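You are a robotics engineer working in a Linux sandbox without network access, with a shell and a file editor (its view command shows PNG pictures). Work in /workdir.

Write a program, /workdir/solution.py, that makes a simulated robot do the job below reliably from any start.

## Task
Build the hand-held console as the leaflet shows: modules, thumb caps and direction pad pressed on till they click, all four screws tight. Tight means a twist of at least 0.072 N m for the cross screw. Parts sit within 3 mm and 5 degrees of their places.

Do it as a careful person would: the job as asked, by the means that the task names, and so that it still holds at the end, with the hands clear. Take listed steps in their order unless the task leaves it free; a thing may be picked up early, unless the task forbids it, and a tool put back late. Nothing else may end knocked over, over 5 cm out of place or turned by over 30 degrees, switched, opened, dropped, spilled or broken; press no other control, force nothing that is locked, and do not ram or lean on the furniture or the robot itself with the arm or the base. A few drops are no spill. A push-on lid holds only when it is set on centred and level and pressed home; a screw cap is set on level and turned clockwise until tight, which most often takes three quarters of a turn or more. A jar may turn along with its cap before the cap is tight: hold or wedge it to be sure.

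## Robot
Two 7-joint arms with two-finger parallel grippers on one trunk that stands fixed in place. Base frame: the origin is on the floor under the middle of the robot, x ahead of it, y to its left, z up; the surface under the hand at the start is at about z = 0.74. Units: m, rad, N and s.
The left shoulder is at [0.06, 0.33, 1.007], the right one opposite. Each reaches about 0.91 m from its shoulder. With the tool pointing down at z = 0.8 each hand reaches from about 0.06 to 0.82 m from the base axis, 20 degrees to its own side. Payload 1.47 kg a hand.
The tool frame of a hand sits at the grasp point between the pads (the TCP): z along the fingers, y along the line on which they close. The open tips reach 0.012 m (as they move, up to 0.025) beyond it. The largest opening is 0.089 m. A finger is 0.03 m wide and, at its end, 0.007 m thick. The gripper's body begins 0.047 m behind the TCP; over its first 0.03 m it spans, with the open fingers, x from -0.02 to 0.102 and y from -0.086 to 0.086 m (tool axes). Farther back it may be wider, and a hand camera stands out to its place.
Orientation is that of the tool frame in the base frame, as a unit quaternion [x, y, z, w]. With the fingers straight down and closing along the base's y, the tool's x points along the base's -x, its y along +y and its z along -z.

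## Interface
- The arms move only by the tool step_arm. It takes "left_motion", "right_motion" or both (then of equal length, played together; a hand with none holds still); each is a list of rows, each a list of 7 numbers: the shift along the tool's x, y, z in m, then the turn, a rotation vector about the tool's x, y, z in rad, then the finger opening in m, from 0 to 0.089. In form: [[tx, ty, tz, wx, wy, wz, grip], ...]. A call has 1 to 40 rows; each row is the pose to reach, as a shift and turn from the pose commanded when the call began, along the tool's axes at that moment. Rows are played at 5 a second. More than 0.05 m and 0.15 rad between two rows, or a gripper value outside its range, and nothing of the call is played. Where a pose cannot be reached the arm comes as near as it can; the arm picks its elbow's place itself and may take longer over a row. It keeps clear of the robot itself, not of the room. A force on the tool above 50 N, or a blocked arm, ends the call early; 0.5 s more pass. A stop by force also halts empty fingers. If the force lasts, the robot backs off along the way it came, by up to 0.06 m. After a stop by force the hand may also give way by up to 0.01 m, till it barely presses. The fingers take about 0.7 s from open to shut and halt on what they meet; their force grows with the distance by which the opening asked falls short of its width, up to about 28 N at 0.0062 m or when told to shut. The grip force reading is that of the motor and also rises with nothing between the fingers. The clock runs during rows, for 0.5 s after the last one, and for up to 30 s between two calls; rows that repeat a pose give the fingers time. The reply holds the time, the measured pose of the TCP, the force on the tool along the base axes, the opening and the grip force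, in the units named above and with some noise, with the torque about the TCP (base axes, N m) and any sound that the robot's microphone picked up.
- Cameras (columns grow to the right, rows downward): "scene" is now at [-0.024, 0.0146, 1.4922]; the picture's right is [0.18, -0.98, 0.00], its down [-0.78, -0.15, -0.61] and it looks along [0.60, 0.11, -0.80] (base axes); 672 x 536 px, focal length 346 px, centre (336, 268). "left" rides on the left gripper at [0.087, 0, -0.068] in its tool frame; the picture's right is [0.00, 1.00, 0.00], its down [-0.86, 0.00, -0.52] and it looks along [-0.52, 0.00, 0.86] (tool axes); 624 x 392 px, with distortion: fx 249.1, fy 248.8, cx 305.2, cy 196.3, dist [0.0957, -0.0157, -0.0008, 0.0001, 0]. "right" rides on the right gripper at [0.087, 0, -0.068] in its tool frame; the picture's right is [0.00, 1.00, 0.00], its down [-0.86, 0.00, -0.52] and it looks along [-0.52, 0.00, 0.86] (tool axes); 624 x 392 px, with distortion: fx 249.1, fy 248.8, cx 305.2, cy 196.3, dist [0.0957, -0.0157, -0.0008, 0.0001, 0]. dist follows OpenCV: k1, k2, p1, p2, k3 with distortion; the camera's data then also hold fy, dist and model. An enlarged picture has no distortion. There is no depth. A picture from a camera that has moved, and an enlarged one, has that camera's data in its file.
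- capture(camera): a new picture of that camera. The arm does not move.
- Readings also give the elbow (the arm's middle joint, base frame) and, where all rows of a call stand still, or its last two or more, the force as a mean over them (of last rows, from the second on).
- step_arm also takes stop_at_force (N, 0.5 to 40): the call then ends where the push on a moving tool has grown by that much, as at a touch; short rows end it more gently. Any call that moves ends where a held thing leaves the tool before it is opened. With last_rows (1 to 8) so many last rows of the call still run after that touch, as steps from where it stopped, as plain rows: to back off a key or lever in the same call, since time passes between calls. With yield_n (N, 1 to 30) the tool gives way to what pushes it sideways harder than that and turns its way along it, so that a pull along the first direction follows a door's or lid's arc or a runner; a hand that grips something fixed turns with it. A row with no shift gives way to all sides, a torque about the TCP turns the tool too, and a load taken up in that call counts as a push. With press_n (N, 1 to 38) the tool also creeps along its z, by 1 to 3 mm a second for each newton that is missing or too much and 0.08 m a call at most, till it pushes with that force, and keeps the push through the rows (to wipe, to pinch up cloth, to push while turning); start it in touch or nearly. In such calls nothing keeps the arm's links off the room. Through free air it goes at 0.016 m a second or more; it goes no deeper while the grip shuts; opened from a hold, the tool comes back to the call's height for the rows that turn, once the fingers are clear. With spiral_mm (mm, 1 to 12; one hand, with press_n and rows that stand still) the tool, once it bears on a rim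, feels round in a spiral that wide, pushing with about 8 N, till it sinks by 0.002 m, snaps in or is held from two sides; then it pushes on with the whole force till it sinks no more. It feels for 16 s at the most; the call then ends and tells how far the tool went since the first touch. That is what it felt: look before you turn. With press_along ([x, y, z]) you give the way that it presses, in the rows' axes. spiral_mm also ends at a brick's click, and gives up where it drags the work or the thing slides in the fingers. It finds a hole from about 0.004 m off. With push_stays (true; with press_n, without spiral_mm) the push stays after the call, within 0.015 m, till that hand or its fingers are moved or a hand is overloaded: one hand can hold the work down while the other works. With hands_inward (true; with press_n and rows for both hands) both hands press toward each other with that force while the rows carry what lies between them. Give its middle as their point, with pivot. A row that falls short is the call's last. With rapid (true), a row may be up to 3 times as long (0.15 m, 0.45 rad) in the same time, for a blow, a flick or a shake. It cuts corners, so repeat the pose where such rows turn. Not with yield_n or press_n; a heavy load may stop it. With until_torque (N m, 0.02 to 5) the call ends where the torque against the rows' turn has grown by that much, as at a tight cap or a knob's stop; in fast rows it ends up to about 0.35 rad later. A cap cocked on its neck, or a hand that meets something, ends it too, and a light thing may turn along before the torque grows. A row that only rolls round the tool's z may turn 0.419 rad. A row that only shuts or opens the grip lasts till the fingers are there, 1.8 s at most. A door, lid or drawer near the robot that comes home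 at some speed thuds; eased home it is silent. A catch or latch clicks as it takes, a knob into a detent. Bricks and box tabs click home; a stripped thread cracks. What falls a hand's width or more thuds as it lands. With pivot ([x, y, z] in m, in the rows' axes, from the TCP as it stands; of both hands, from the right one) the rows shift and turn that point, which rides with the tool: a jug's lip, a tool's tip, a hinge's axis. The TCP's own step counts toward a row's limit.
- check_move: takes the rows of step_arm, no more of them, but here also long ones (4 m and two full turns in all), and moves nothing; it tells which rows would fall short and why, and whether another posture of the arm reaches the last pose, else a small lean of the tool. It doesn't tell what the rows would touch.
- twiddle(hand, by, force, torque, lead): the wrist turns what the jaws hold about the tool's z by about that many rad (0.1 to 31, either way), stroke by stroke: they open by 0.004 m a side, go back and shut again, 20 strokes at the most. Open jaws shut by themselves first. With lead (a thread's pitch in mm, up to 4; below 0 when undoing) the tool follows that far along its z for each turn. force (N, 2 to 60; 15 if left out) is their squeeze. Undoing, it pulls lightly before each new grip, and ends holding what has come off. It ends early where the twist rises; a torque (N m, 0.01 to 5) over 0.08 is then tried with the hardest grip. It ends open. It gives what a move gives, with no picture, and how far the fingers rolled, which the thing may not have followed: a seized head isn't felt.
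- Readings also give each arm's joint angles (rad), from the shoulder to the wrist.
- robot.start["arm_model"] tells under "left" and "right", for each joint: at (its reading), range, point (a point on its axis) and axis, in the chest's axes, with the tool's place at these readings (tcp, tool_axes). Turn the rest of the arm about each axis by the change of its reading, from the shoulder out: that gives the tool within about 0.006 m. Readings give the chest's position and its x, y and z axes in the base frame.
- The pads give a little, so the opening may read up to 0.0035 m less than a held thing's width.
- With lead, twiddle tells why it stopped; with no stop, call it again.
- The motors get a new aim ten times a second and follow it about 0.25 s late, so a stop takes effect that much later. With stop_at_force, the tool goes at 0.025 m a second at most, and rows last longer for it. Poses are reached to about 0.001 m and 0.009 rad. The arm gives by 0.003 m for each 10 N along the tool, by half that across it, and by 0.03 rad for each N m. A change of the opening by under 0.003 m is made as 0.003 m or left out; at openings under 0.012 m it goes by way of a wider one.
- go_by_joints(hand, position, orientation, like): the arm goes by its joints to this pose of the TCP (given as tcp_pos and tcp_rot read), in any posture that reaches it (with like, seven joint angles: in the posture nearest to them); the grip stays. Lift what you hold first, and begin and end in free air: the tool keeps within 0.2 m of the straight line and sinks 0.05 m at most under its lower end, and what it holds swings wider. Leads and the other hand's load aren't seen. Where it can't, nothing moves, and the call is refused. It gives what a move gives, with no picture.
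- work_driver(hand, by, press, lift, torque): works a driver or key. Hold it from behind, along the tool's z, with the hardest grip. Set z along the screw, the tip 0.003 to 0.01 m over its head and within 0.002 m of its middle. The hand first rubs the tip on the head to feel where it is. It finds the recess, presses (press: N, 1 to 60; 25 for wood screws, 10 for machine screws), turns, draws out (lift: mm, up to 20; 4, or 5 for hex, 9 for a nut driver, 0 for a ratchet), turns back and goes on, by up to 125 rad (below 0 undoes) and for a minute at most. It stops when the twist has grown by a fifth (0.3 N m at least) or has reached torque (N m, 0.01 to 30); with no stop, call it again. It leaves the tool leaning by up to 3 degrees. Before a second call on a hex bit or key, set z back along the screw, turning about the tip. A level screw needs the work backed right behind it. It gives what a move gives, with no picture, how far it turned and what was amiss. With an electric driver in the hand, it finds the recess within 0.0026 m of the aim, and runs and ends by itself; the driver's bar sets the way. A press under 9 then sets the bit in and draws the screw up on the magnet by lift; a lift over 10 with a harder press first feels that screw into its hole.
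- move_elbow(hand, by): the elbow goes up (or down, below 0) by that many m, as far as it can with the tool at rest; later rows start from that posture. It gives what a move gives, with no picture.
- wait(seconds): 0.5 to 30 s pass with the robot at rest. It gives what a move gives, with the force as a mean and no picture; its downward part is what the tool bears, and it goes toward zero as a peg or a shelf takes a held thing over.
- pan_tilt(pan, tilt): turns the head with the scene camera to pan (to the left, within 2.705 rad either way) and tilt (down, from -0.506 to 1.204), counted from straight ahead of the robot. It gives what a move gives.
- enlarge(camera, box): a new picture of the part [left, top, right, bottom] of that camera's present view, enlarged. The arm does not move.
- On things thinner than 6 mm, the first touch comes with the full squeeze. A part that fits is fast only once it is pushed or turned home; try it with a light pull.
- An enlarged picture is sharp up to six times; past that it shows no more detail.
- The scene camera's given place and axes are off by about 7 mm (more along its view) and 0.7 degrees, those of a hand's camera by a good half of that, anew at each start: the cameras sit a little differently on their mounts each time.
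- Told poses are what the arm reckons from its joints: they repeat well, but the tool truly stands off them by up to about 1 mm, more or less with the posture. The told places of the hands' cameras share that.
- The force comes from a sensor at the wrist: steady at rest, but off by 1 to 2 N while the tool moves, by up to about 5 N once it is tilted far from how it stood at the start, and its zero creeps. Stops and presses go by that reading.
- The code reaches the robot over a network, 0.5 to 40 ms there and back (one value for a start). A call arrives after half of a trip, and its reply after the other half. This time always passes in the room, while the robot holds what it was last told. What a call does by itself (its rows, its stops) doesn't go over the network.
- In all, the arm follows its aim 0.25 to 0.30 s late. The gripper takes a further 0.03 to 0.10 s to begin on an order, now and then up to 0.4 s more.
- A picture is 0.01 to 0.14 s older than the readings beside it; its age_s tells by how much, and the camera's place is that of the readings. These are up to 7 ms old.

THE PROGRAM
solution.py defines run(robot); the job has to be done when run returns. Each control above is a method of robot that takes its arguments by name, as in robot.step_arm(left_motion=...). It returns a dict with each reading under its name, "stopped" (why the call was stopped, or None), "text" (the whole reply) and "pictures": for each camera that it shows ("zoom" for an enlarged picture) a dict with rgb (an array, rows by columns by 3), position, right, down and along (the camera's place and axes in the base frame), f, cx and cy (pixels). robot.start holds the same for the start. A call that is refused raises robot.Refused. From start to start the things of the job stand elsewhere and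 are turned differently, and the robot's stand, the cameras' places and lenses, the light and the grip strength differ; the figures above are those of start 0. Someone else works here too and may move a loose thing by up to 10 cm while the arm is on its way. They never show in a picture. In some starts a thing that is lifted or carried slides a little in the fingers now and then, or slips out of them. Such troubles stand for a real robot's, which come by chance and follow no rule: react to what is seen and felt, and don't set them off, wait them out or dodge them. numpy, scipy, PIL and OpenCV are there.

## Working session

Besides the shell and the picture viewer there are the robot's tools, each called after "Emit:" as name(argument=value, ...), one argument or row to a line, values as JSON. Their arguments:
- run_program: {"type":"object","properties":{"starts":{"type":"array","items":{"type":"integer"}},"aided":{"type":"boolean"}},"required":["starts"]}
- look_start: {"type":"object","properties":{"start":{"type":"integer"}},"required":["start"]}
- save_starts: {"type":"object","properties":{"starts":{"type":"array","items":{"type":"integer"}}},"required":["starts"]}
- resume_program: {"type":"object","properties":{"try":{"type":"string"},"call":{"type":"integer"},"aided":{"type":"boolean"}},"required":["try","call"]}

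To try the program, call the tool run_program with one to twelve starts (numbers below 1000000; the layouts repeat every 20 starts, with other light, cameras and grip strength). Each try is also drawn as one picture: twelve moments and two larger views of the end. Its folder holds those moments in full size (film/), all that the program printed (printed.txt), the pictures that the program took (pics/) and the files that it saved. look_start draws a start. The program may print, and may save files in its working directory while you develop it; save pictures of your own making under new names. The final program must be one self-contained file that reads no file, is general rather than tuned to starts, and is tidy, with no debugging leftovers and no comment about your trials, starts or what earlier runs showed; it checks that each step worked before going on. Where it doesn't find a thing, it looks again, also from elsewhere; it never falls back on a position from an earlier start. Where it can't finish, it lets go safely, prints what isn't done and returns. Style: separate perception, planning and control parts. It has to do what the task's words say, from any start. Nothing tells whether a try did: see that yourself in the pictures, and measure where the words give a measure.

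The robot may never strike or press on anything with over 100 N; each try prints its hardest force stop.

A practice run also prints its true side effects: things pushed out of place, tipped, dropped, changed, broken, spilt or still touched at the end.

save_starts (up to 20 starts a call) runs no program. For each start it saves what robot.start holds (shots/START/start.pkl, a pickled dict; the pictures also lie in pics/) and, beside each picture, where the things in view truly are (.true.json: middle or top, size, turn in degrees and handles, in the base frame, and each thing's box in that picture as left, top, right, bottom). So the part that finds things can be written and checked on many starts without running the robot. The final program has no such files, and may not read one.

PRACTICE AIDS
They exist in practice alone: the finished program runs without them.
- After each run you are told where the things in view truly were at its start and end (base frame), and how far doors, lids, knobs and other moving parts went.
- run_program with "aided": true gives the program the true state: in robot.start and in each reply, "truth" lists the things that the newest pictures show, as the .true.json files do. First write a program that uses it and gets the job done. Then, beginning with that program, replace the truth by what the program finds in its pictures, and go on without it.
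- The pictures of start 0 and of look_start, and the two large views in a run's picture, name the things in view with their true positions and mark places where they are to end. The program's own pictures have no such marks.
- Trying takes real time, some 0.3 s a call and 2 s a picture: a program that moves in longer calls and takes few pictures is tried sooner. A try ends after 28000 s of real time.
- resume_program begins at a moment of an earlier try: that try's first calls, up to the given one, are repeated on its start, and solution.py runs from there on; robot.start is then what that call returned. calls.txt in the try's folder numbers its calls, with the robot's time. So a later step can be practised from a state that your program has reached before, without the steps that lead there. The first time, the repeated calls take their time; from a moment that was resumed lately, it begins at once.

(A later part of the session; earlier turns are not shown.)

```bash
cd /workdir; ls; wc -l src/*.py dev/*.py
```

```text
__pycache__
dev
mk
pics
runs
shots
solution.py
src
start0
    93 src/a_geometry.py
   247 src/b_models.py
   245 src/c_vision.py
   231 src/d_survey.py
   378 src/e_planning.py
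   201 src/f_control.py
   317 src/g_job.py
    15 dev/e1.py
    30 dev/fv.py
     8 dev/g1.py
    15 dev/g2.py
    22 dev/g3.py
    10 dev/g4.py
    23 dev/g5.py
    23 dev/g6.py
    84 dev/geo.py
    98 dev/harness.py
    19 dev/kin0.py
    59 dev/lib0.py
    17 dev/load.py
     5 dev/m1.py
    16 dev/m2.py
     8 dev/m3.py
    23 dev/m4.py
    26 dev/m5.py
    13 dev/mont.py
    45 dev/refine.py
     6 dev/sub.py
     6 dev/t1.py
    14 dev/t2.py
    17 dev/t3.py
    10 dev/t4.py
     8 dev/x1.py
    22 dev/x2.py
    15 dev/x3.py
     9 dev/x4.py
    27 dev/x5.py
    15 dev/x6.py
    18 dev/x7.py
     9 dev/x8.py
  2447 total
```

```bash
cd /workdir; cat src/a_geometry.py src/b_models.py
```

```text
"""Builds the hand-held console of the leaflet with a two-armed robot.

Parts of this file: geometry, part models, perception, planning, control and the job itself.
Lengths are in metres, except in the part models, which are written in millimetres.
"""
import itertools

import cv2
import numpy as np
from scipy.optimize import least_squares
from scipy.spatial.transform import Rotation

# ======================================================================== geometry

MM = 0.001
UP = np.array([0.0, 0.0, 1.0])


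def unit(v):
    v = np.asarray(v, float)
    return v / np.maximum(np.linalg.norm(v, axis=-1, keepdims=True), 1e-12)


def wrap(angle, period=2 * np.pi):
    return (angle + period / 2) % period - period / 2


def rotation(axis, angle):
    x, y, z = axis
    k = np.array([[0, -z, y], [z, 0, -x], [-y, x, 0]])
    return np.eye(3) + np.sin(angle) * k + (1 - np.cos(angle)) * (k @ k)


def frame(rot=None, pos=(0, 0, 0)):
    t = np.eye(4)
    t[:3, :3] = np.eye(3) if rot is None else rot
    t[:3, 3] = pos
    return t


def shift(x=0.0, y=0.0, z=0.0):
    return frame(None, (x, y, z))


def turn_x(angle):
    return frame(rotation((1, 0, 0), angle))


def turn_y(angle):
    return frame(rotation((0, 1, 0), angle))


def turn_z(angle):
    return frame(rotation((0, 0, 1), angle))


def flat(x, y, z, yaw):
    return shift(x, y, z) @ turn_z(yaw)


def twist(six):
    """The frame given by a shift and a rotation vector."""
    return frame(Rotation.from_rotvec(six[3:]).as_matrix(), six[:3])


def untwist(t):
    return np.r_[t[:3, 3], Rotation.from_matrix(t[:3, :3]).as_rotvec()]


def inverse(t):
    return frame(t[:3, :3].T, -t[:3, :3].T @ t[:3, 3])


def apply(t, points):
    return np.asarray(points, float) @ t[:3, :3].T + t[:3, 3]


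def yaw_of(t):
    return float(np.arctan2(t[1, 0], t[0, 0]))


def tilt_of(t):
    return float(np.arccos(np.clip(t[2, 2], -1, 1)))


def levelled(t):
    return flat(*t[:3, 3], yaw_of(t))


def apart(a, b):
    """Distance between two frames in the plane of the bench."""
    return float(np.linalg.norm(a[:2, 3] - b[:2, 3]))


# ======================================================================== part models
# A part's frame has its origin in the middle of its underside. In the finished console x points to
# the player's right and y away from the player.

ALWAYS, OUTWARD, INWARD = 0, 1, -1


def outline_line(a, b, z, seen=ALWAYS, weight=1.0):
    """Points on a level edge from a to b, whose outside lies to the right."""
    a, b = np.array(a, float), np.array(b, float)
    length = np.linalg.norm(b - a)
    count = int(np.clip(length / 2.0, 2, 26))
    margin = min(0.25, 1.5 / length)
    along = unit(b - a)
    return [(*(a + s * (b - a)), z, along[1], -along[0], seen, weight)
            for s in np.linspace(margin, 1 - margin, count)]


def outline_polygon(corners, z, seen=ALWAYS, weight=1.0):
    return [point for a, b in zip(corners, corners[1:] + corners[:1])
            for point in outline_line(a, b, z, seen, weight)]


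def outline_rect(x, y, length, width, z, seen=ALWAYS, weight=1.0):
    corners = [(x + sx * length / 2, y + sy * width / 2) for sx, sy in ((-1, -1), (1, -1), (1, 1), (-1, 1))]
    return outline_polygon(corners, z, seen, weight)


def outline_circle(x, y, diameter, z, seen=ALWAYS, weight=1.0):
    angles = np.linspace(0, 2 * np.pi, int(np.clip(diameter * 1.6, 10, 40)), endpoint=False)
    return [(x + diameter / 2 * np.cos(a), y + diameter / 2 * np.sin(a), z, np.cos(a), np.sin(a), seen, weight)
            for a in angles]


def box(x, y, length, width, bottom, top):
    return x, y, length / 2, width / 2, bottom, top, 0


def cylinder(x, y, diameter, bottom, top):
    return x, y, diameter / 2, diameter / 2, bottom, top, 1


def both_sides(make, places):
    return [item for x, y in places for side in (-1, 1) for item in make(side * x, y)]


class Shape:
    """The visible edges and the solid blocks of a part, with what helps to recognise it."""

    def __init__(self, name, size, edges, solids, period=2 * np.pi, tint=None, rests=(0,)):
        edges = np.array(edges, float)
        self.name = name
        self.size = np.array(size) * MM
        self.radius = float(np.hypot(*self.size[:2]) / 2)
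        self.points = edges[:, :3] * MM
        self.normals = np.c_[edges[:, 3:5], np.zeros(len(edges))]
        self.tangents = np.cross(UP, self.normals)
        self.seen = edges[:, 5]
        self.weights = edges[:, 6]
        self.solids = np.array(solids, float) * ([MM] * 6 + [1])
        self.period = period
        self.tint = tint
        self.rests = np.array(rests) * MM

    def edges(self, pose, eye):
        """Edge points and their directions in the base frame, and which of them face the eye."""
        points = apply(pose, self.points)
        facing = np.sum(unit(eye - points) * (self.normals @ pose[:3, :3].T), axis=1)
        return points, self.tangents @ pose[:3, :3].T, (self.seen == ALWAYS) | (facing * self.seen > 0.2)


SCREW_HOLES = [(sx * 110.65, sy * 45.65) for sx, sy in ((-1, -1), (1, 1), (1, -1), (-1, 1))]
CORNERS = [(110.65, -45.65), (110.65, 45.65)]
STUDS = [(94, -22), (94, 30), (20, -22), (20, 33)]
BUTTONS = [(86, -8.4), (86, -23.6), (78.4, -16), (93.6, -16)]

BACK = Shape(
    "back shell", (240, 110, 39),
    outline_rect(0, 0, 240.2, 110.1, 14) + outline_rect(0, 0, 234.1, 104.1, 13.8)
    + both_sides(lambda x, y: outline_rect(x, y, 5.2, 5.2, 39.1, weight=2), CORNERS)
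    + both_sides(lambda x, y: outline_circle(x, y, 6.85, 13), STUDS)
    + both_sides(lambda x, y: outline_circle(x, y, 32, 6.6, weight=0.3), [(57.5, -31)])
    + outline_rect(0, 7, 64.6, 40, 7, weight=0.3),
    [box(0, 0, 240, 110, 0, 3), box(0, -53.5, 240, 3, 0, 14), box(0, 53.5, 240, 3, 0, 14),
     box(-118.5, 0, 3, 110, 0, 14), box(118.5, 0, 3, 110, 0, 14)]
    + both_sides(lambda x, y: [box(x, y, 12, 12, 0, 39)], CORNERS)
    + both_sides(lambda x, y: [cylinder(x, y, 7, 0, 13)], STUDS + [(64, 4)]),
    tint="pale")

BOARD = Shape(
    "main board", (204, 64, 32),
    outline_rect(0, 0, 204, 64.1, 1.5)
    + both_sides(lambda x, y: outline_circle(x, y, 4.5, 1.7, weight=2), [(64, 0)])
    + outline_rect(-23.75, 17, 37.2, 4.9, 8.6) + outline_rect(-23.75, -17, 37.2, 4.9, 8.6)
    + outline_rect(33.15, 14, 21.9, 4.9, 8.6) + outline_rect(33.15, -14, 21.9, 4.9, 8.6)
    + outline_rect(7.95, 0, 13.9, 25.8, 11.1)
    + both_sides(lambda x, y: outline_rect(x, y, 15.9, 15.7, 13.6), [(86, 19)])
    + outline_circle(-86, -16, 18.1, 10.1) + outline_circle(-86, -16, 10, 22.1)
    + outline_circle(86, -16, 28.6, 1.7, OUTWARD)
    + [point for x, y in BUTTONS for point in outline_circle(x, y, 8.5, 32.1)],
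    [box(0, 0, 204, 64, 0, 1.6), box(7.95, 0, 14, 26, 1.6, 11), cylinder(86, -16, 28.6, 1.6, 28),
     cylinder(-86, -16, 18, 1.6, 10), cylinder(-86, -16, 10, 1.6, 22)]
    + [box(x, side * y, length, 4.9, 1.6, 8.6) for x, y, length in ((-23.75, 17, 37.2), (33.15, 14, 21.9))
       for side in (-1, 1)]
    + [cylinder(x, y, 8.5, 28, 32) for x, y in BUTTONS]
    + both_sides(lambda x, y: [box(x, y, 16, 16, 1.6, 13.6), cylinder(x, y, 4, 13, 31)], [(86, 19)])
    + both_sides(lambda x, y: [box(x, y, 9, 9, 1.6, 24.5)], [(47.5, 26.5), (47.5, -26.5)]),
    tint="green", rests=(14, 0))

FRONT = Shape(
    "front shell", (240, 110, 28),
    outline_rect(0, 0, 240.2, 109.9, 28) + outline_rect(0, 4, 94.2, 54.1, 28.2)
    + both_sides(lambda x, y: outline_circle(x, y, 31, 28.2), [(86, -12)])
    + both_sides(lambda x, y: outline_circle(x, y, 21.7, 28.2), [(86, 23)])
    + both_sides(lambda x, y: outline_circle(x, y, 5.5, 28.3, weight=2), CORNERS),
    [box(0, -39, 240, 32, 0, 28), box(0, 43, 240, 24, 0, 28), box(-83.5, 0, 73, 110, 0, 28),
     box(83.5, 0, 73, 110, 0, 28)],
    tint="teal")

SCREEN = Shape(
    "screen", (100, 58, 6),
    outline_rect(0, 0, 99.2, 57.4, 6.1) + outline_rect(0, 0, 99.8, 58, 0, OUTWARD, 0.5),
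    [box(0, 0, 100, 58, 0, 6)], period=np.pi, tint="dark", rests=(14, 0))

BATTERY = Shape(
    "battery", (60, 36, 9.4),
    outline_rect(0, 0, 58, 34.8, 9.4) + outline_rect(0, 0, 59.9, 36, 0, OUTWARD, 0.5)
    + outline_line((-21.6, -17), (-21.6, 17), 9.4, weight=0.5),
    [box(0, 0, 60, 36, 0, 9)], tint="taped")

SPEAKER = Shape(
    "speaker", (28, 28, 8.6),
    outline_circle(0, 0, 27.9, 8.6) + outline_circle(0, 0, 24.8, 8.6, weight=0.5),
    [cylinder(0, 0, 28, 0, 8.6)], period=0, tint="dark")

PROCESSOR = Shape(
    "processor module", (40, 40, 15),
    outline_rect(0, 0, 40, 40, 7.6) + outline_rect(0, -17.6, 10.1, 3.15, 7.7, weight=2)
    + [point for x in (-10, 10) for point in outline_line((x, -10), (x, 10), 14.6)],
    [box(0, 0, 40, 40, 6, 7.6), box(0, 0, 20, 20, 7.6, 14.6)], tint="blue")

AMPLIFIER = Shape(
    "amplifier module", (24, 34, 15),
    outline_rect(0, 0, 24, 34, 7.6) + outline_rect(0, -14.6, 10.1, 3.15, 7.7, weight=2)
    + both_sides(lambda x, y: outline_circle(x, y, 6.9, 14.4), [(4.4, 3)]),
    [box(0, 0, 24, 34, 6, 7.6)] + both_sides(lambda x, y: [cylinder(x, y, 6.9, 7.6, 14.4)], [(4.4, 3)]),
    tint="red")

CAP = Shape(
    "thumb cap", (19, 19, 15),
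    outline_circle(0, 0, 19, 15) + outline_circle(0, 0, 14.8, 0, OUTWARD, 0.5),
    [cylinder(0, 0, 19, 12.5, 15), cylinder(0, 0, 14.8, 0, 13)], period=0, tint="dark")

PAD = Shape(
    "direction pad", (27, 27, 14),
    [point for k in range(4) for a, b, z in (((4.3, -4.3), (13.5, -4.3), 14), ((13.5, -4.3), (13.5, 4.3), 13.4),
                                            ((13.5, 4.3), (4.3, 4.3), 14))
     for point in outline_line(*apply(turn_z(k * np.pi / 2), [(*a, 0), (*b, 0)])[:, :2], z)],
    [box(0, 0, 27, 8.6, 6, 13.6), box(0, 0, 8.6, 27, 6, 13.6), cylinder(0, 0, 16.5, 0, 6)],
    period=np.pi / 2, tint="orange")

LEAFLET_LEAN = np.radians(28)
LEAFLET = Shape(
    "leaflet", (60, 420, 260),
    [point for y in (-210, -105, 0, 105) for point in outline_line((0, y), (0, y + 105), 0)]
    + [(z * np.tan(LEAFLET_LEAN), side * 210, z, 0, side, ALWAYS, 4) for z in (6, 12, 18, 24) for side in (-1, 1)],
    [box(75, 0, 150, 430, 0, 300)])


class Screw(Shape):
    """The screw about its own axis: the origin is in the middle of the head's side, z points to its top."""

    TIP, UNDERSIDE, TOP = -9.5 * MM, -1.5 * MM, 2.5 * MM
    LYING = shift(z=4.74 * MM) @ turn_y(np.radians(71.3))
    SIDES = [(4.45, z) for z in (-1, -0.3, 0.3, 1)] + [(2.3, z) for z in np.arange(-8, -2.5, 0.8)]

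    def __init__(self):
        rims = (outline_circle(0, 0, 8.9, -1.5, OUTWARD) + outline_circle(0, 0, 8.9, 1.5, OUTWARD)
                + outline_circle(0, 0, 6.6, 2.5, weight=0.5) + outline_circle(0, 0, 3.2, -9.5, OUTWARD, 0.7))
        super().__init__("screw", (9, 9, 12), rims, [cylinder(0, 0, 8.6, -1.5, 2.2)], period=0)
        self.weights = np.r_[self.weights, np.ones(2 * len(self.SIDES))]

    def edges(self, pose, eye):
        points, tangents, visible = super().edges(pose, eye)
        sideways = unit(np.cross(pose[:3, 2], eye - pose[:3, 3]))
        sides = [pose[:3, 3] + (z * pose[:3, 2] + side * radius * sideways) * MM
                 for radius, z in self.SIDES for side in (-1, 1)]
        return (np.r_[points, sides], np.r_[tangents, np.tile(pose[:3, 2], (len(sides), 1))],
                np.r_[visible, np.ones(len(sides), bool)])

    def from_above(self):
        """The lying screw's outline and thread as a level shape whose x runs from the tip to the head."""
        points, tangents, visible = self.edges(self.LYING, UP)
        visible &= ~hidden(points, UP, self.solids, self.LYING)
        thread = apply(self.LYING, [(-1.9 * MM, y * MM, z * MM) for y in (-1, 1) for z in np.arange(-8, -3, 0.7)])
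        points = np.r_[points[visible], thread]
        normals = np.r_[unit(np.cross(tangents[visible], UP)), np.tile((1, 0, 0), (len(thread), 1))]
        rows = np.c_[points / MM, normals[:, :2], np.zeros(len(points)), np.ones(len(points))]
        return Shape("screw", (20, 9, 9), rows, [box(-3.5, 0, 13, 9, 0, 9)], tint="metal")


def finger_reach(width):
    """How far the finger tips stand beyond the TCP at this opening."""
    return float(np.sqrt(0.055 ** 2 - (width / 2 - 0.009) ** 2) - 0.030)


def gripper_solids(width):
    """The fingers and their links in the tool frame."""
    half, tip = width / 2 / MM, finger_reach(width) / MM
    solids = [solid for side in (-1, 1) for solid in (
        box(0, side * (half + 3.5), 31, 8, tip - 38, tip + 0.5),
        box(0, side * (half + 10.5), 19, 8, tip - 48, tip - 8.5),
        box(0, side * (half / 2 + 28), 30, half + 50, -50, tip - 42))]
    return np.array(solids, float) * ([MM] * 6 + [1])


def hidden(points, eye, solids, pose, inset=0.4 * MM):
    """Which points lie behind one of the solids, seen from the eye."""
    local = inverse(pose)
    start = apply(local, points)[:, None]
    ray = apply(local, eye) - start
    ray = np.where(np.abs(ray) < 1e-9, 1e-9, ray)
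    centre = np.c_[solids[:, :2], solids[:, 4:6].mean(axis=1)]
    half = np.c_[solids[:, 2:4], (solids[:, 5] - solids[:, 4]) / 2] - inset
    ends = np.sort([(centre - half - start) / ray, (centre + half - start) / ray], axis=0)
    enter, leave = np.maximum(ends[0].max(axis=2), 0), np.minimum(ends[1].min(axis=2), 1)
    offset, level = (start - centre)[..., :2], ray[..., :2]
    nearest = np.clip(-(offset * level).sum(axis=2) / (level ** 2).sum(axis=2), enter, leave)
    through_round = np.linalg.norm(offset + nearest[..., None] * level, axis=2) < half[:, 0]
    return ((enter < leave) & ((solids[:, 6] == 0) | through_round)).any(axis=1)


def clearance(points, solids, pose):
    """The least distance from the points to the solids; below zero inside."""
    local = apply(inverse(pose), points)[:, None]
    side = np.abs(local[..., :2] - solids[:, :2])
    gap_box = side - solids[:, 2:4]
    gap_box = np.linalg.norm(np.maximum(gap_box, 0), axis=2) + np.minimum(gap_box.max(axis=2), 0)
    gap = np.where(solids[:, 6] > 0, np.linalg.norm(side, axis=2) - solids[:, 2], gap_box)
    rise = np.maximum(local[..., 2] - solids[:, 5], solids[:, 4] - local[..., 2])
    return float((np.hypot(np.maximum(gap, 0), np.maximum(rise, 0)) + np.minimum(np.maximum(gap, rise), 0)).min())


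SCREW = Screw()
LYING_SCREW = SCREW.from_above()
```

```bash
cd /workdir; cat src/f_control.py; cat dev/harness.py; cat mk
```

```text
# ======================================================================== control

class Setback(Exception):
    """Something did not go as planned; the step may be tried again."""


class Camera:
    """Takes enlarged pictures of the place that matters."""

    def __init__(self, robot, name, picture):
        self.robot, self.name = robot, name
        self.focal = float(picture["f"])
        self.centre = np.array([picture["cx"], picture["cy"]])
        self.size = np.array(picture["rgb"].shape[1::-1], float)

    def boxes(self, pose, points, pixel, most):
        """At most so many boxes that cover the points, as near to the wanted pixel size as that allows."""
        local = apply(inverse(pose), points)
        local = local[local[:, 2] > 0.03]
        if not len(local):
            return []
        spots = local[:, :2] / local[:, 2:] * self.focal + self.centre
        low, high = (np.clip(corner, 0, self.size) for corner in (spots.min(axis=0), spots.max(axis=0)))
        zoom = np.clip(np.median(local[:, 2]) / (self.focal * pixel), 1, 6)
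        while True:
            side = self.size / zoom
            counts = np.maximum(np.ceil((high - low - 0.05 * side) / (0.95 * side)), 1).astype(int)
            if counts.prod() <= most or zoom == 1:
                break
            zoom = max(1, zoom * 0.95)
        starts = [np.clip(np.linspace(a, b - s, n) if n > 1 else [(a + b - s) / 2], 0, limit - s)
                  for a, b, s, n, limit in zip(low, high, side, counts, self.size)]
        return [[float(v) for v in (x, y, x + side[0], y + side[1])] for y in starts[1] for x in starts[0]]

    def pictures(self, pose, points, pixel, most):
        return [self.robot.enlarge(camera=self.name, box=box)["pictures"]["zoom"]
                for box in self.boxes(pose, points, pixel, most)]


class Hand:
    """One arm with its gripper and camera. Its pose is reckoned in the same frame as its pictures."""

    def __init__(self, robot, side, room):
        start = robot.start
        self.robot, self.side, self.room = robot, side, room
        self.arm = Kinematics(start["arm_model"][side], frame(np.array(start["chest axes"]).T, start["chest position"]))
        self.camera = Camera(robot, side, start["pictures"][side])
        self.mount, self.calibrated = np.eye(4), False
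        self.bias = np.eye(4)
        self.bench = BENCH
        self.parked = False
        self.load = None
        self.note(start)
        self.opening = self.width

    def note(self, reply):
        def reading(name):
            return reply[f"{self.side}_{name}"]
        self.reading = frame(Rotation.from_quat(reading("tcp_rot")).as_matrix(), reading("tcp_pos"))
        self.joints = np.array(reading("joint angles"))
        self.force, self.moment = np.array(reading("force")), np.array(reading("moment"))
        self.width = float(reading("grip_width"))
        self.stopped, self.text = reply.get("stopped"), reply.get("text", "")

    @property
    def pose(self):
        return frame(self.bias[:3, :3] @ self.reading[:3, :3], self.reading[:3, 3] + self.bias[:3, 3])

    def photograph(self, points, pixel=0.15 * MM, most=1):
        pictures = self.camera.pictures(self.pose @ CAMERA @ self.mount, points, pixel, most)
        views = [View(picture, self.mount) for picture in pictures]
        if not views:
            raise Setback("the place is out of the camera's sight")
        tool = views[0].told @ inverse(CAMERA)
        self.bias = frame(tool[:3, :3] @ self.reading[:3, :3].T, tool[:3, 3] - self.reading[:3, 3])
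        for view in views:
            view.covers = [(gripper_solids(self.width), tool)]
        return views

    def outline(self):
        """Points on the fingers and on what they hold, in the tool frame."""
        points = finger_points(max(self.opening, self.width))
        return points if self.load is None else np.r_[points, apply(self.load.hold, corners_of(self.load.shape))]

    def check_load(self):
        if self.load is not None and (self.width < self.load.width - 3.5 * MM or "left the" in (self.stopped or "")):
            shape, self.load = self.load.shape, None
            raise Setback(f"the {shape.name} slipped out of the fingers")

    def play(self, steps, **options):
        """Plays rows, each a shift and turn from the present pose."""
        rows = [[*map(float, step), float(self.opening)] for step in steps]
        self.parked = False
        self.note(self.robot.step_arm(**{f"{self.side}_motion": rows}, **options))
        self.check_load()

    def rest(self):
        """Stands still for a moment, which gives a steady force reading."""
        self.play([np.zeros(6)] * 2)
        return self.force

    def glide(self, target, pace=0.02, **options):
        """Goes straight to the target, by at most `pace` in a row. Tells whether it came there unstopped."""
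        while True:
            way = untwist(inverse(self.pose) @ target)
            count = int(max(1, np.ceil(np.linalg.norm(way[:3]) / pace), np.ceil(np.linalg.norm(way[3:]) / 0.12)))
            self.play([way * (k + 1) / count for k in range(min(count, 40))], **options)
            if self.stopped or count <= 40:
                return not self.stopped

    def settle(self, target, points=((0, 0, 0.025),), tolerance=0.35 * MM):
        """Corrects the pose until the given points of the tool are over their places.

        The arm does not answer to very small changes, so each correction is made as a little hop.
        """
        for _ in range(3):
            miss = apply(target, points) - apply(self.pose, points)
            if np.linalg.norm(miss[:, :2], axis=1).max() < tolerance and np.abs(miss[:, 2]).max() < 2 * tolerance:
                break
            self.play([untwist(inverse(self.pose) @ pose) for pose in (shift(z=2.6 * MM) @ target, target)])
            if self.stopped:
                raise Setback("the hand met something")

    def set_fingers(self, opening):
        self.opening = float(np.clip(opening, 0, WIDE_OPEN))
        self.play([np.zeros(6)] * 2)

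    def raised(self, pose):
        """The pose, lifted until the fingers and their load pass over everything on the bench."""
        return shift(z=max(0.0, ABOVE_ALL - apply(pose, self.outline())[:, 2].min())) @ pose

    def rise(self):
        above = self.raised(self.pose)
        if above[2, 3] - self.pose[2, 3] > 0.004:
            self.glide(above, 0.015)

    def swing(self, goal):
        """Goes by the joints to a pose in free air, drawing back from the leaflet on the way if need be."""
        points = np.r_[BODY, self.outline()]
        for back in (0, 0.05, 0.1, 0.16):
            stations = [shift(-back) @ pose for pose in (self.pose, goal) if back and pose[0, 3] > 0.5] + [goal]
            postures = [self.joints]
            for station in stations:
                joints = self.arm.solve(station)
                postures += [] if joints is None else self.arm.route(postures[-1], joints)
            if joints is None:
                raise Setback("the arm does not reach there")
            gaps = [self.room.gap(apply(self.arm.forward(a + (b - a) * s)[0], points))
                    for a, b in zip(postures, postures[1:]) for s in np.linspace(0, 1, 9)]
            if min(gaps) > min(0.02, gaps[0] - 0.002, gaps[-1] - 0.002):
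                break
        self.parked = False
        for joints in postures[1:]:
            pose = goal if joints is postures[-1] else self.arm.forward(joints)[0]
            quaternion = Rotation.from_matrix(self.bias[:3, :3].T @ pose[:3, :3]).as_quat()
            try:
                self.note(self.robot.go_by_joints(hand=self.side, position=(pose[:3, 3] - self.bias[:3, 3]).tolist(),
                                                  orientation=quaternion.tolist(), like=joints.tolist()))
            except self.robot.Refused:
                self.glide(pose, 0.03, stop_at_force=10)
                if np.linalg.norm(self.pose[:3, 3] - pose[:3, 3]) > 0.005:
                    raise Setback("the arm finds no way there") from None
            self.check_load()
            if self.stopped:
                raise Setback(f"the arm was stopped ({self.stopped})")

    def travel(self, target):
        """Rises, crosses over to the target and comes down to it."""
        self.rise()
        above = self.raised(target)
        way = untwist(inverse(self.pose) @ above)
        if np.linalg.norm(way[:3]) < 0.13 and np.linalg.norm(way[3:]) < 0.4:
            self.glide(above, 0.03)
        else:
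            self.swing(above)
        if above[2, 3] - target[2, 3] > 1 * MM and not self.glide(target, 0.01, stop_at_force=5):
            raise Setback("the hand met something on its way down")

    def park(self):
        """Takes the arm out of the other's way and out of the head camera's sight."""
        if not self.parked:
            side = np.sign(self.arm.shoulder[1])
            self.travel(flat(0.2, side * 0.68, 1.0, side * 1.2) @ DOWN)
            self.parked = True

    def feel_down(self, distance, force=3.0, pace=0.6 * MM):
        """Goes down slowly until it touches. Tells whether it did."""
        return not self.glide(shift(z=-distance) @ self.pose, pace, stop_at_force=force)

    def let_go(self, opening):
        self.load = None
        self.set_fingers(opening)


class Load:
    """A part between the fingers: its pose in the tool frame and the opening that it gives."""

    def __init__(self, shape, hold, width):
        self.shape, self.hold, self.width = shape, hold, width


# ---------------- dev harness
import sys, glob, pickle, time, traceback, os, re
np.set_printoptions(precision=2, suppress=True, linewidth=220)
_LOG = open('log.txt', 'w', buffering=1)
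_print = print
def print(*a): _print(*a, file=_LOG); _SAID.append(' '.join(map(str, a)))
_SAID = []
def log(*a): _print(*a, file=_LOG)
def fmt(X): return '(%.1f %.1f %.1f yaw %.1f tilt %.1f)' % (*(X[:3, 3] * 1e3), np.degrees(yaw_of(X)), np.degrees(tilt_of(X)))
SHAPES = {s.name + ('*' if s is SCREW else ''): s for s in globals().values() if isinstance(s, Shape)}
class Spy:
    def __init__(s, r, n=0): s.r = r; s.n = n; s.start = r.start; s.Refused = r.Refused; s.t = time.time(); s.truth = {}; s.pics = 0
    def __getattr__(s, name):
        f = getattr(s.r, name)
        def call(**k):
            t = time.time()
            try: o = f(**k)
            except s.Refused as e: log('  REFUSED', name, e); s.n += COUNT_REFUSED; raise
            s.n += 1
            for x in o.get('truth', []) or []: s.truth.setdefault(x['name'], []).append(x)
            if name in ('enlarge', 'capture'):
                for p in o['pictures'].values(): p['n'] = s.n
                return o
            side = k.get('hand') or ('left' if 'left_motion' in k else 'right')
            rows = k.get(side + '_motion'); rest = {a: b for a, b in k.items() if not a.endswith('motion') and a not in ('hand', 'position', 'orientation', 'like')}
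            extra = ' | '.join(l for l in o['text'].split('\n') if l.strip() and not re.match(r'(time|left_|right_|chest|head pan|truth|left joints allow|right joints allow)', l))
            R = Rotation.from_quat(o[side + '_tcp_rot']).as_matrix()
            log('  #%d t%.0f r%.1f %s %s' % (s.n, o['time'], time.time() - t, name[:4], side[0]), '%dx%s' % (len(rows), np.array(rows[-1]) * 1e3) if rows else np.array(o[side + '_joint angles']), rest or '',
                'p', np.array(o[side + '_tcp_pos']) * 1e3, 'F', np.array(o[side + '_force']), 'M', np.array(o[side + '_moment']), 'w%.1f g%.0f' % (o[side + '_grip_width'] * 1e3, o[side + '_grasp_force']), extra[:400], 'STOP:' + o['stopped'] if o.get('stopped') else '')
            return o
        return call
COUNT_REFUSED = 1
_view = View.__init__
def _vinit(s, picture, *a, **k): _view(s, picture, *a, **k); s.n = picture.get('n', 0); s.picture = picture
View.__init__ = _vinit
_FITS = []
_T0 = time.time()
def _show(x): return x.name if isinstance(x, Shape) else x.side if isinstance(x, Hand) else x.shape.name if isinstance(x, (Step, Found)) else fmt(x) if getattr(x, 'shape', 0) == (4, 4) else ('way %.2f %s' % (x.cost, x.hand.side if x.hand else '') + (' w%.0f slant %.2f' % (x.grip.width * 1e3, x.grip.slant) if x.grip else '') + (' to ' + fmt(x.goal) if x.goal is not None else '')) if isinstance(x, Way) else ''
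def _wrap(C, name):
    f = getattr(C, name)
    def g(s, *a, **k):
        if C is not Planner: log('>', name, *map(_show, a), '[%.0fs]' % (time.time() - _T0))
        r = f(s, *a, **k)
        if C is Planner and getattr(a[1], 'clutter', 0) is not None: log('>', name, _show(r))
        return r
    setattr(C, name, g)
for _C in (Workshop, Lookout):
    for _n in [n for n in vars(_C) if n[0] != '_' and n not in ('use', 'photograph_seat') and not n.startswith('sight') and callable(getattr(_C, n))]: _wrap(_C, _n)
_wrap(Planner, 'to_seat'); _wrap(Planner, 'to_relay')
_depth = [0]
def _spyfit(name):
    f = globals()[name]
    def g(shape, *a, **k):
        _depth[0] += 1
        try: r = f(shape, *a, **k)
        finally: _depth[0] -= 1
        if _depth[0] == 0:
            views = next(x for x in a if isinstance(x, list) and x and isinstance(x[0], View))
            rating, res = (r[0] if r else (0, None)) if isinstance(r, list) else r if isinstance(r, tuple) else (-1, r)
            if res is not None and len(views[0].covers):
                log('   ', name, shape.name, [v.n for v in views], fmt(res.pose), 'q%.2f s%.0f' % (res.quality, res.support), 'rating %.2f' % rating if rating >= 0 else '',
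                    'moved', untwist(inverse(a[0]) @ res.pose) * 1e3 if getattr(a[0], 'shape', 0) == (4, 4) else '')
                if len(views[0].covers): _FITS.append((name, [n for n, x in SHAPES.items() if x is shape][0], res.pose, a[0] if getattr(a[0], 'shape', 0) == (4, 4) else None, [(v.n, {k: x for k, x in v.picture.items() if k != 'rgb'}, v.mount, v.covers) for v in views]))
        return r
    globals()[name] = g
for _n in ('fit', 'settle_fit', 'track', 'best_turn', 'recognise'): _spyfit(_n)
_cm = camera_mount
def camera_mount(s):
    r = _cm(s); log('    mount', untwist(r[0]) * 1e3, fmt(r[1]), np.array(r[2]) * 1e3); return r
class _P(pickle.Pickler):
    def persistent_id(s, o):
        if isinstance(o, Spy): return ('robot',)
        if isinstance(o, Shape): return ('shape', [n for n, x in SHAPES.items() if x is o][0])
        if isinstance(o, Survey): return ('survey', [v.picture for v in o.views])
        if isinstance(o, type) and o.__name__ in globals() and globals()[o.__name__] is o and o.__module__ == Workshop.__module__: return ('class', o.__name__)
def checkpoint(shop, tag):
    with open('ck_%s.pkl' % tag, 'wb') as f: _P(f).dump((shop.robot.n, shop))
    log('CHECKPOINT', tag, 'call', shop.robot.n)
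def restore(robot, path):
    spy = Spy(robot)
    class U(pickle.Unpickler):
        def persistent_load(s, p):
            return spy if p[0] == 'robot' else SHAPES[p[1]] if p[0] == 'shape' else globals()[p[1]] if p[0] == 'class' else Survey([View(x) for x in p[1]], BENCH)
    spy.n, shop = U(open(path, 'rb')).load()
    return shop
def resume(robot, path, n=None):
    shop = restore(robot, glob.glob('/workdir/runs/' + path)[0])
    if n: shop.robot.n = n
    if 'left_tcp_pos' in robot.start:
        for h in shop.hands: h.note(robot.start)
    return shop
def run(robot):
    try: main(robot)
    except Exception: log(traceback.format_exc()); _SAID.append(" < ".join(f.name for f in traceback.extract_tb(sys.exc_info()[2])[::-1] if f.name != "g") + " " + repr(sys.exc_info()[1]))
    pickle.dump(_FITS, open('fits.pkl', 'wb'))
    _print('\n'.join(_SAID)[-1500:])
#!/bin/bash
cd /workdir
if [ -n "$1" ]; then cat src/*.py dev/harness.py dev/$1.py > solution.py; else cat src/*.py > solution.py; fi
python3 -m py_compile solution.py && (python3 -m pyflakes solution.py 2>/dev/null | grep -v redefinition | head)
```

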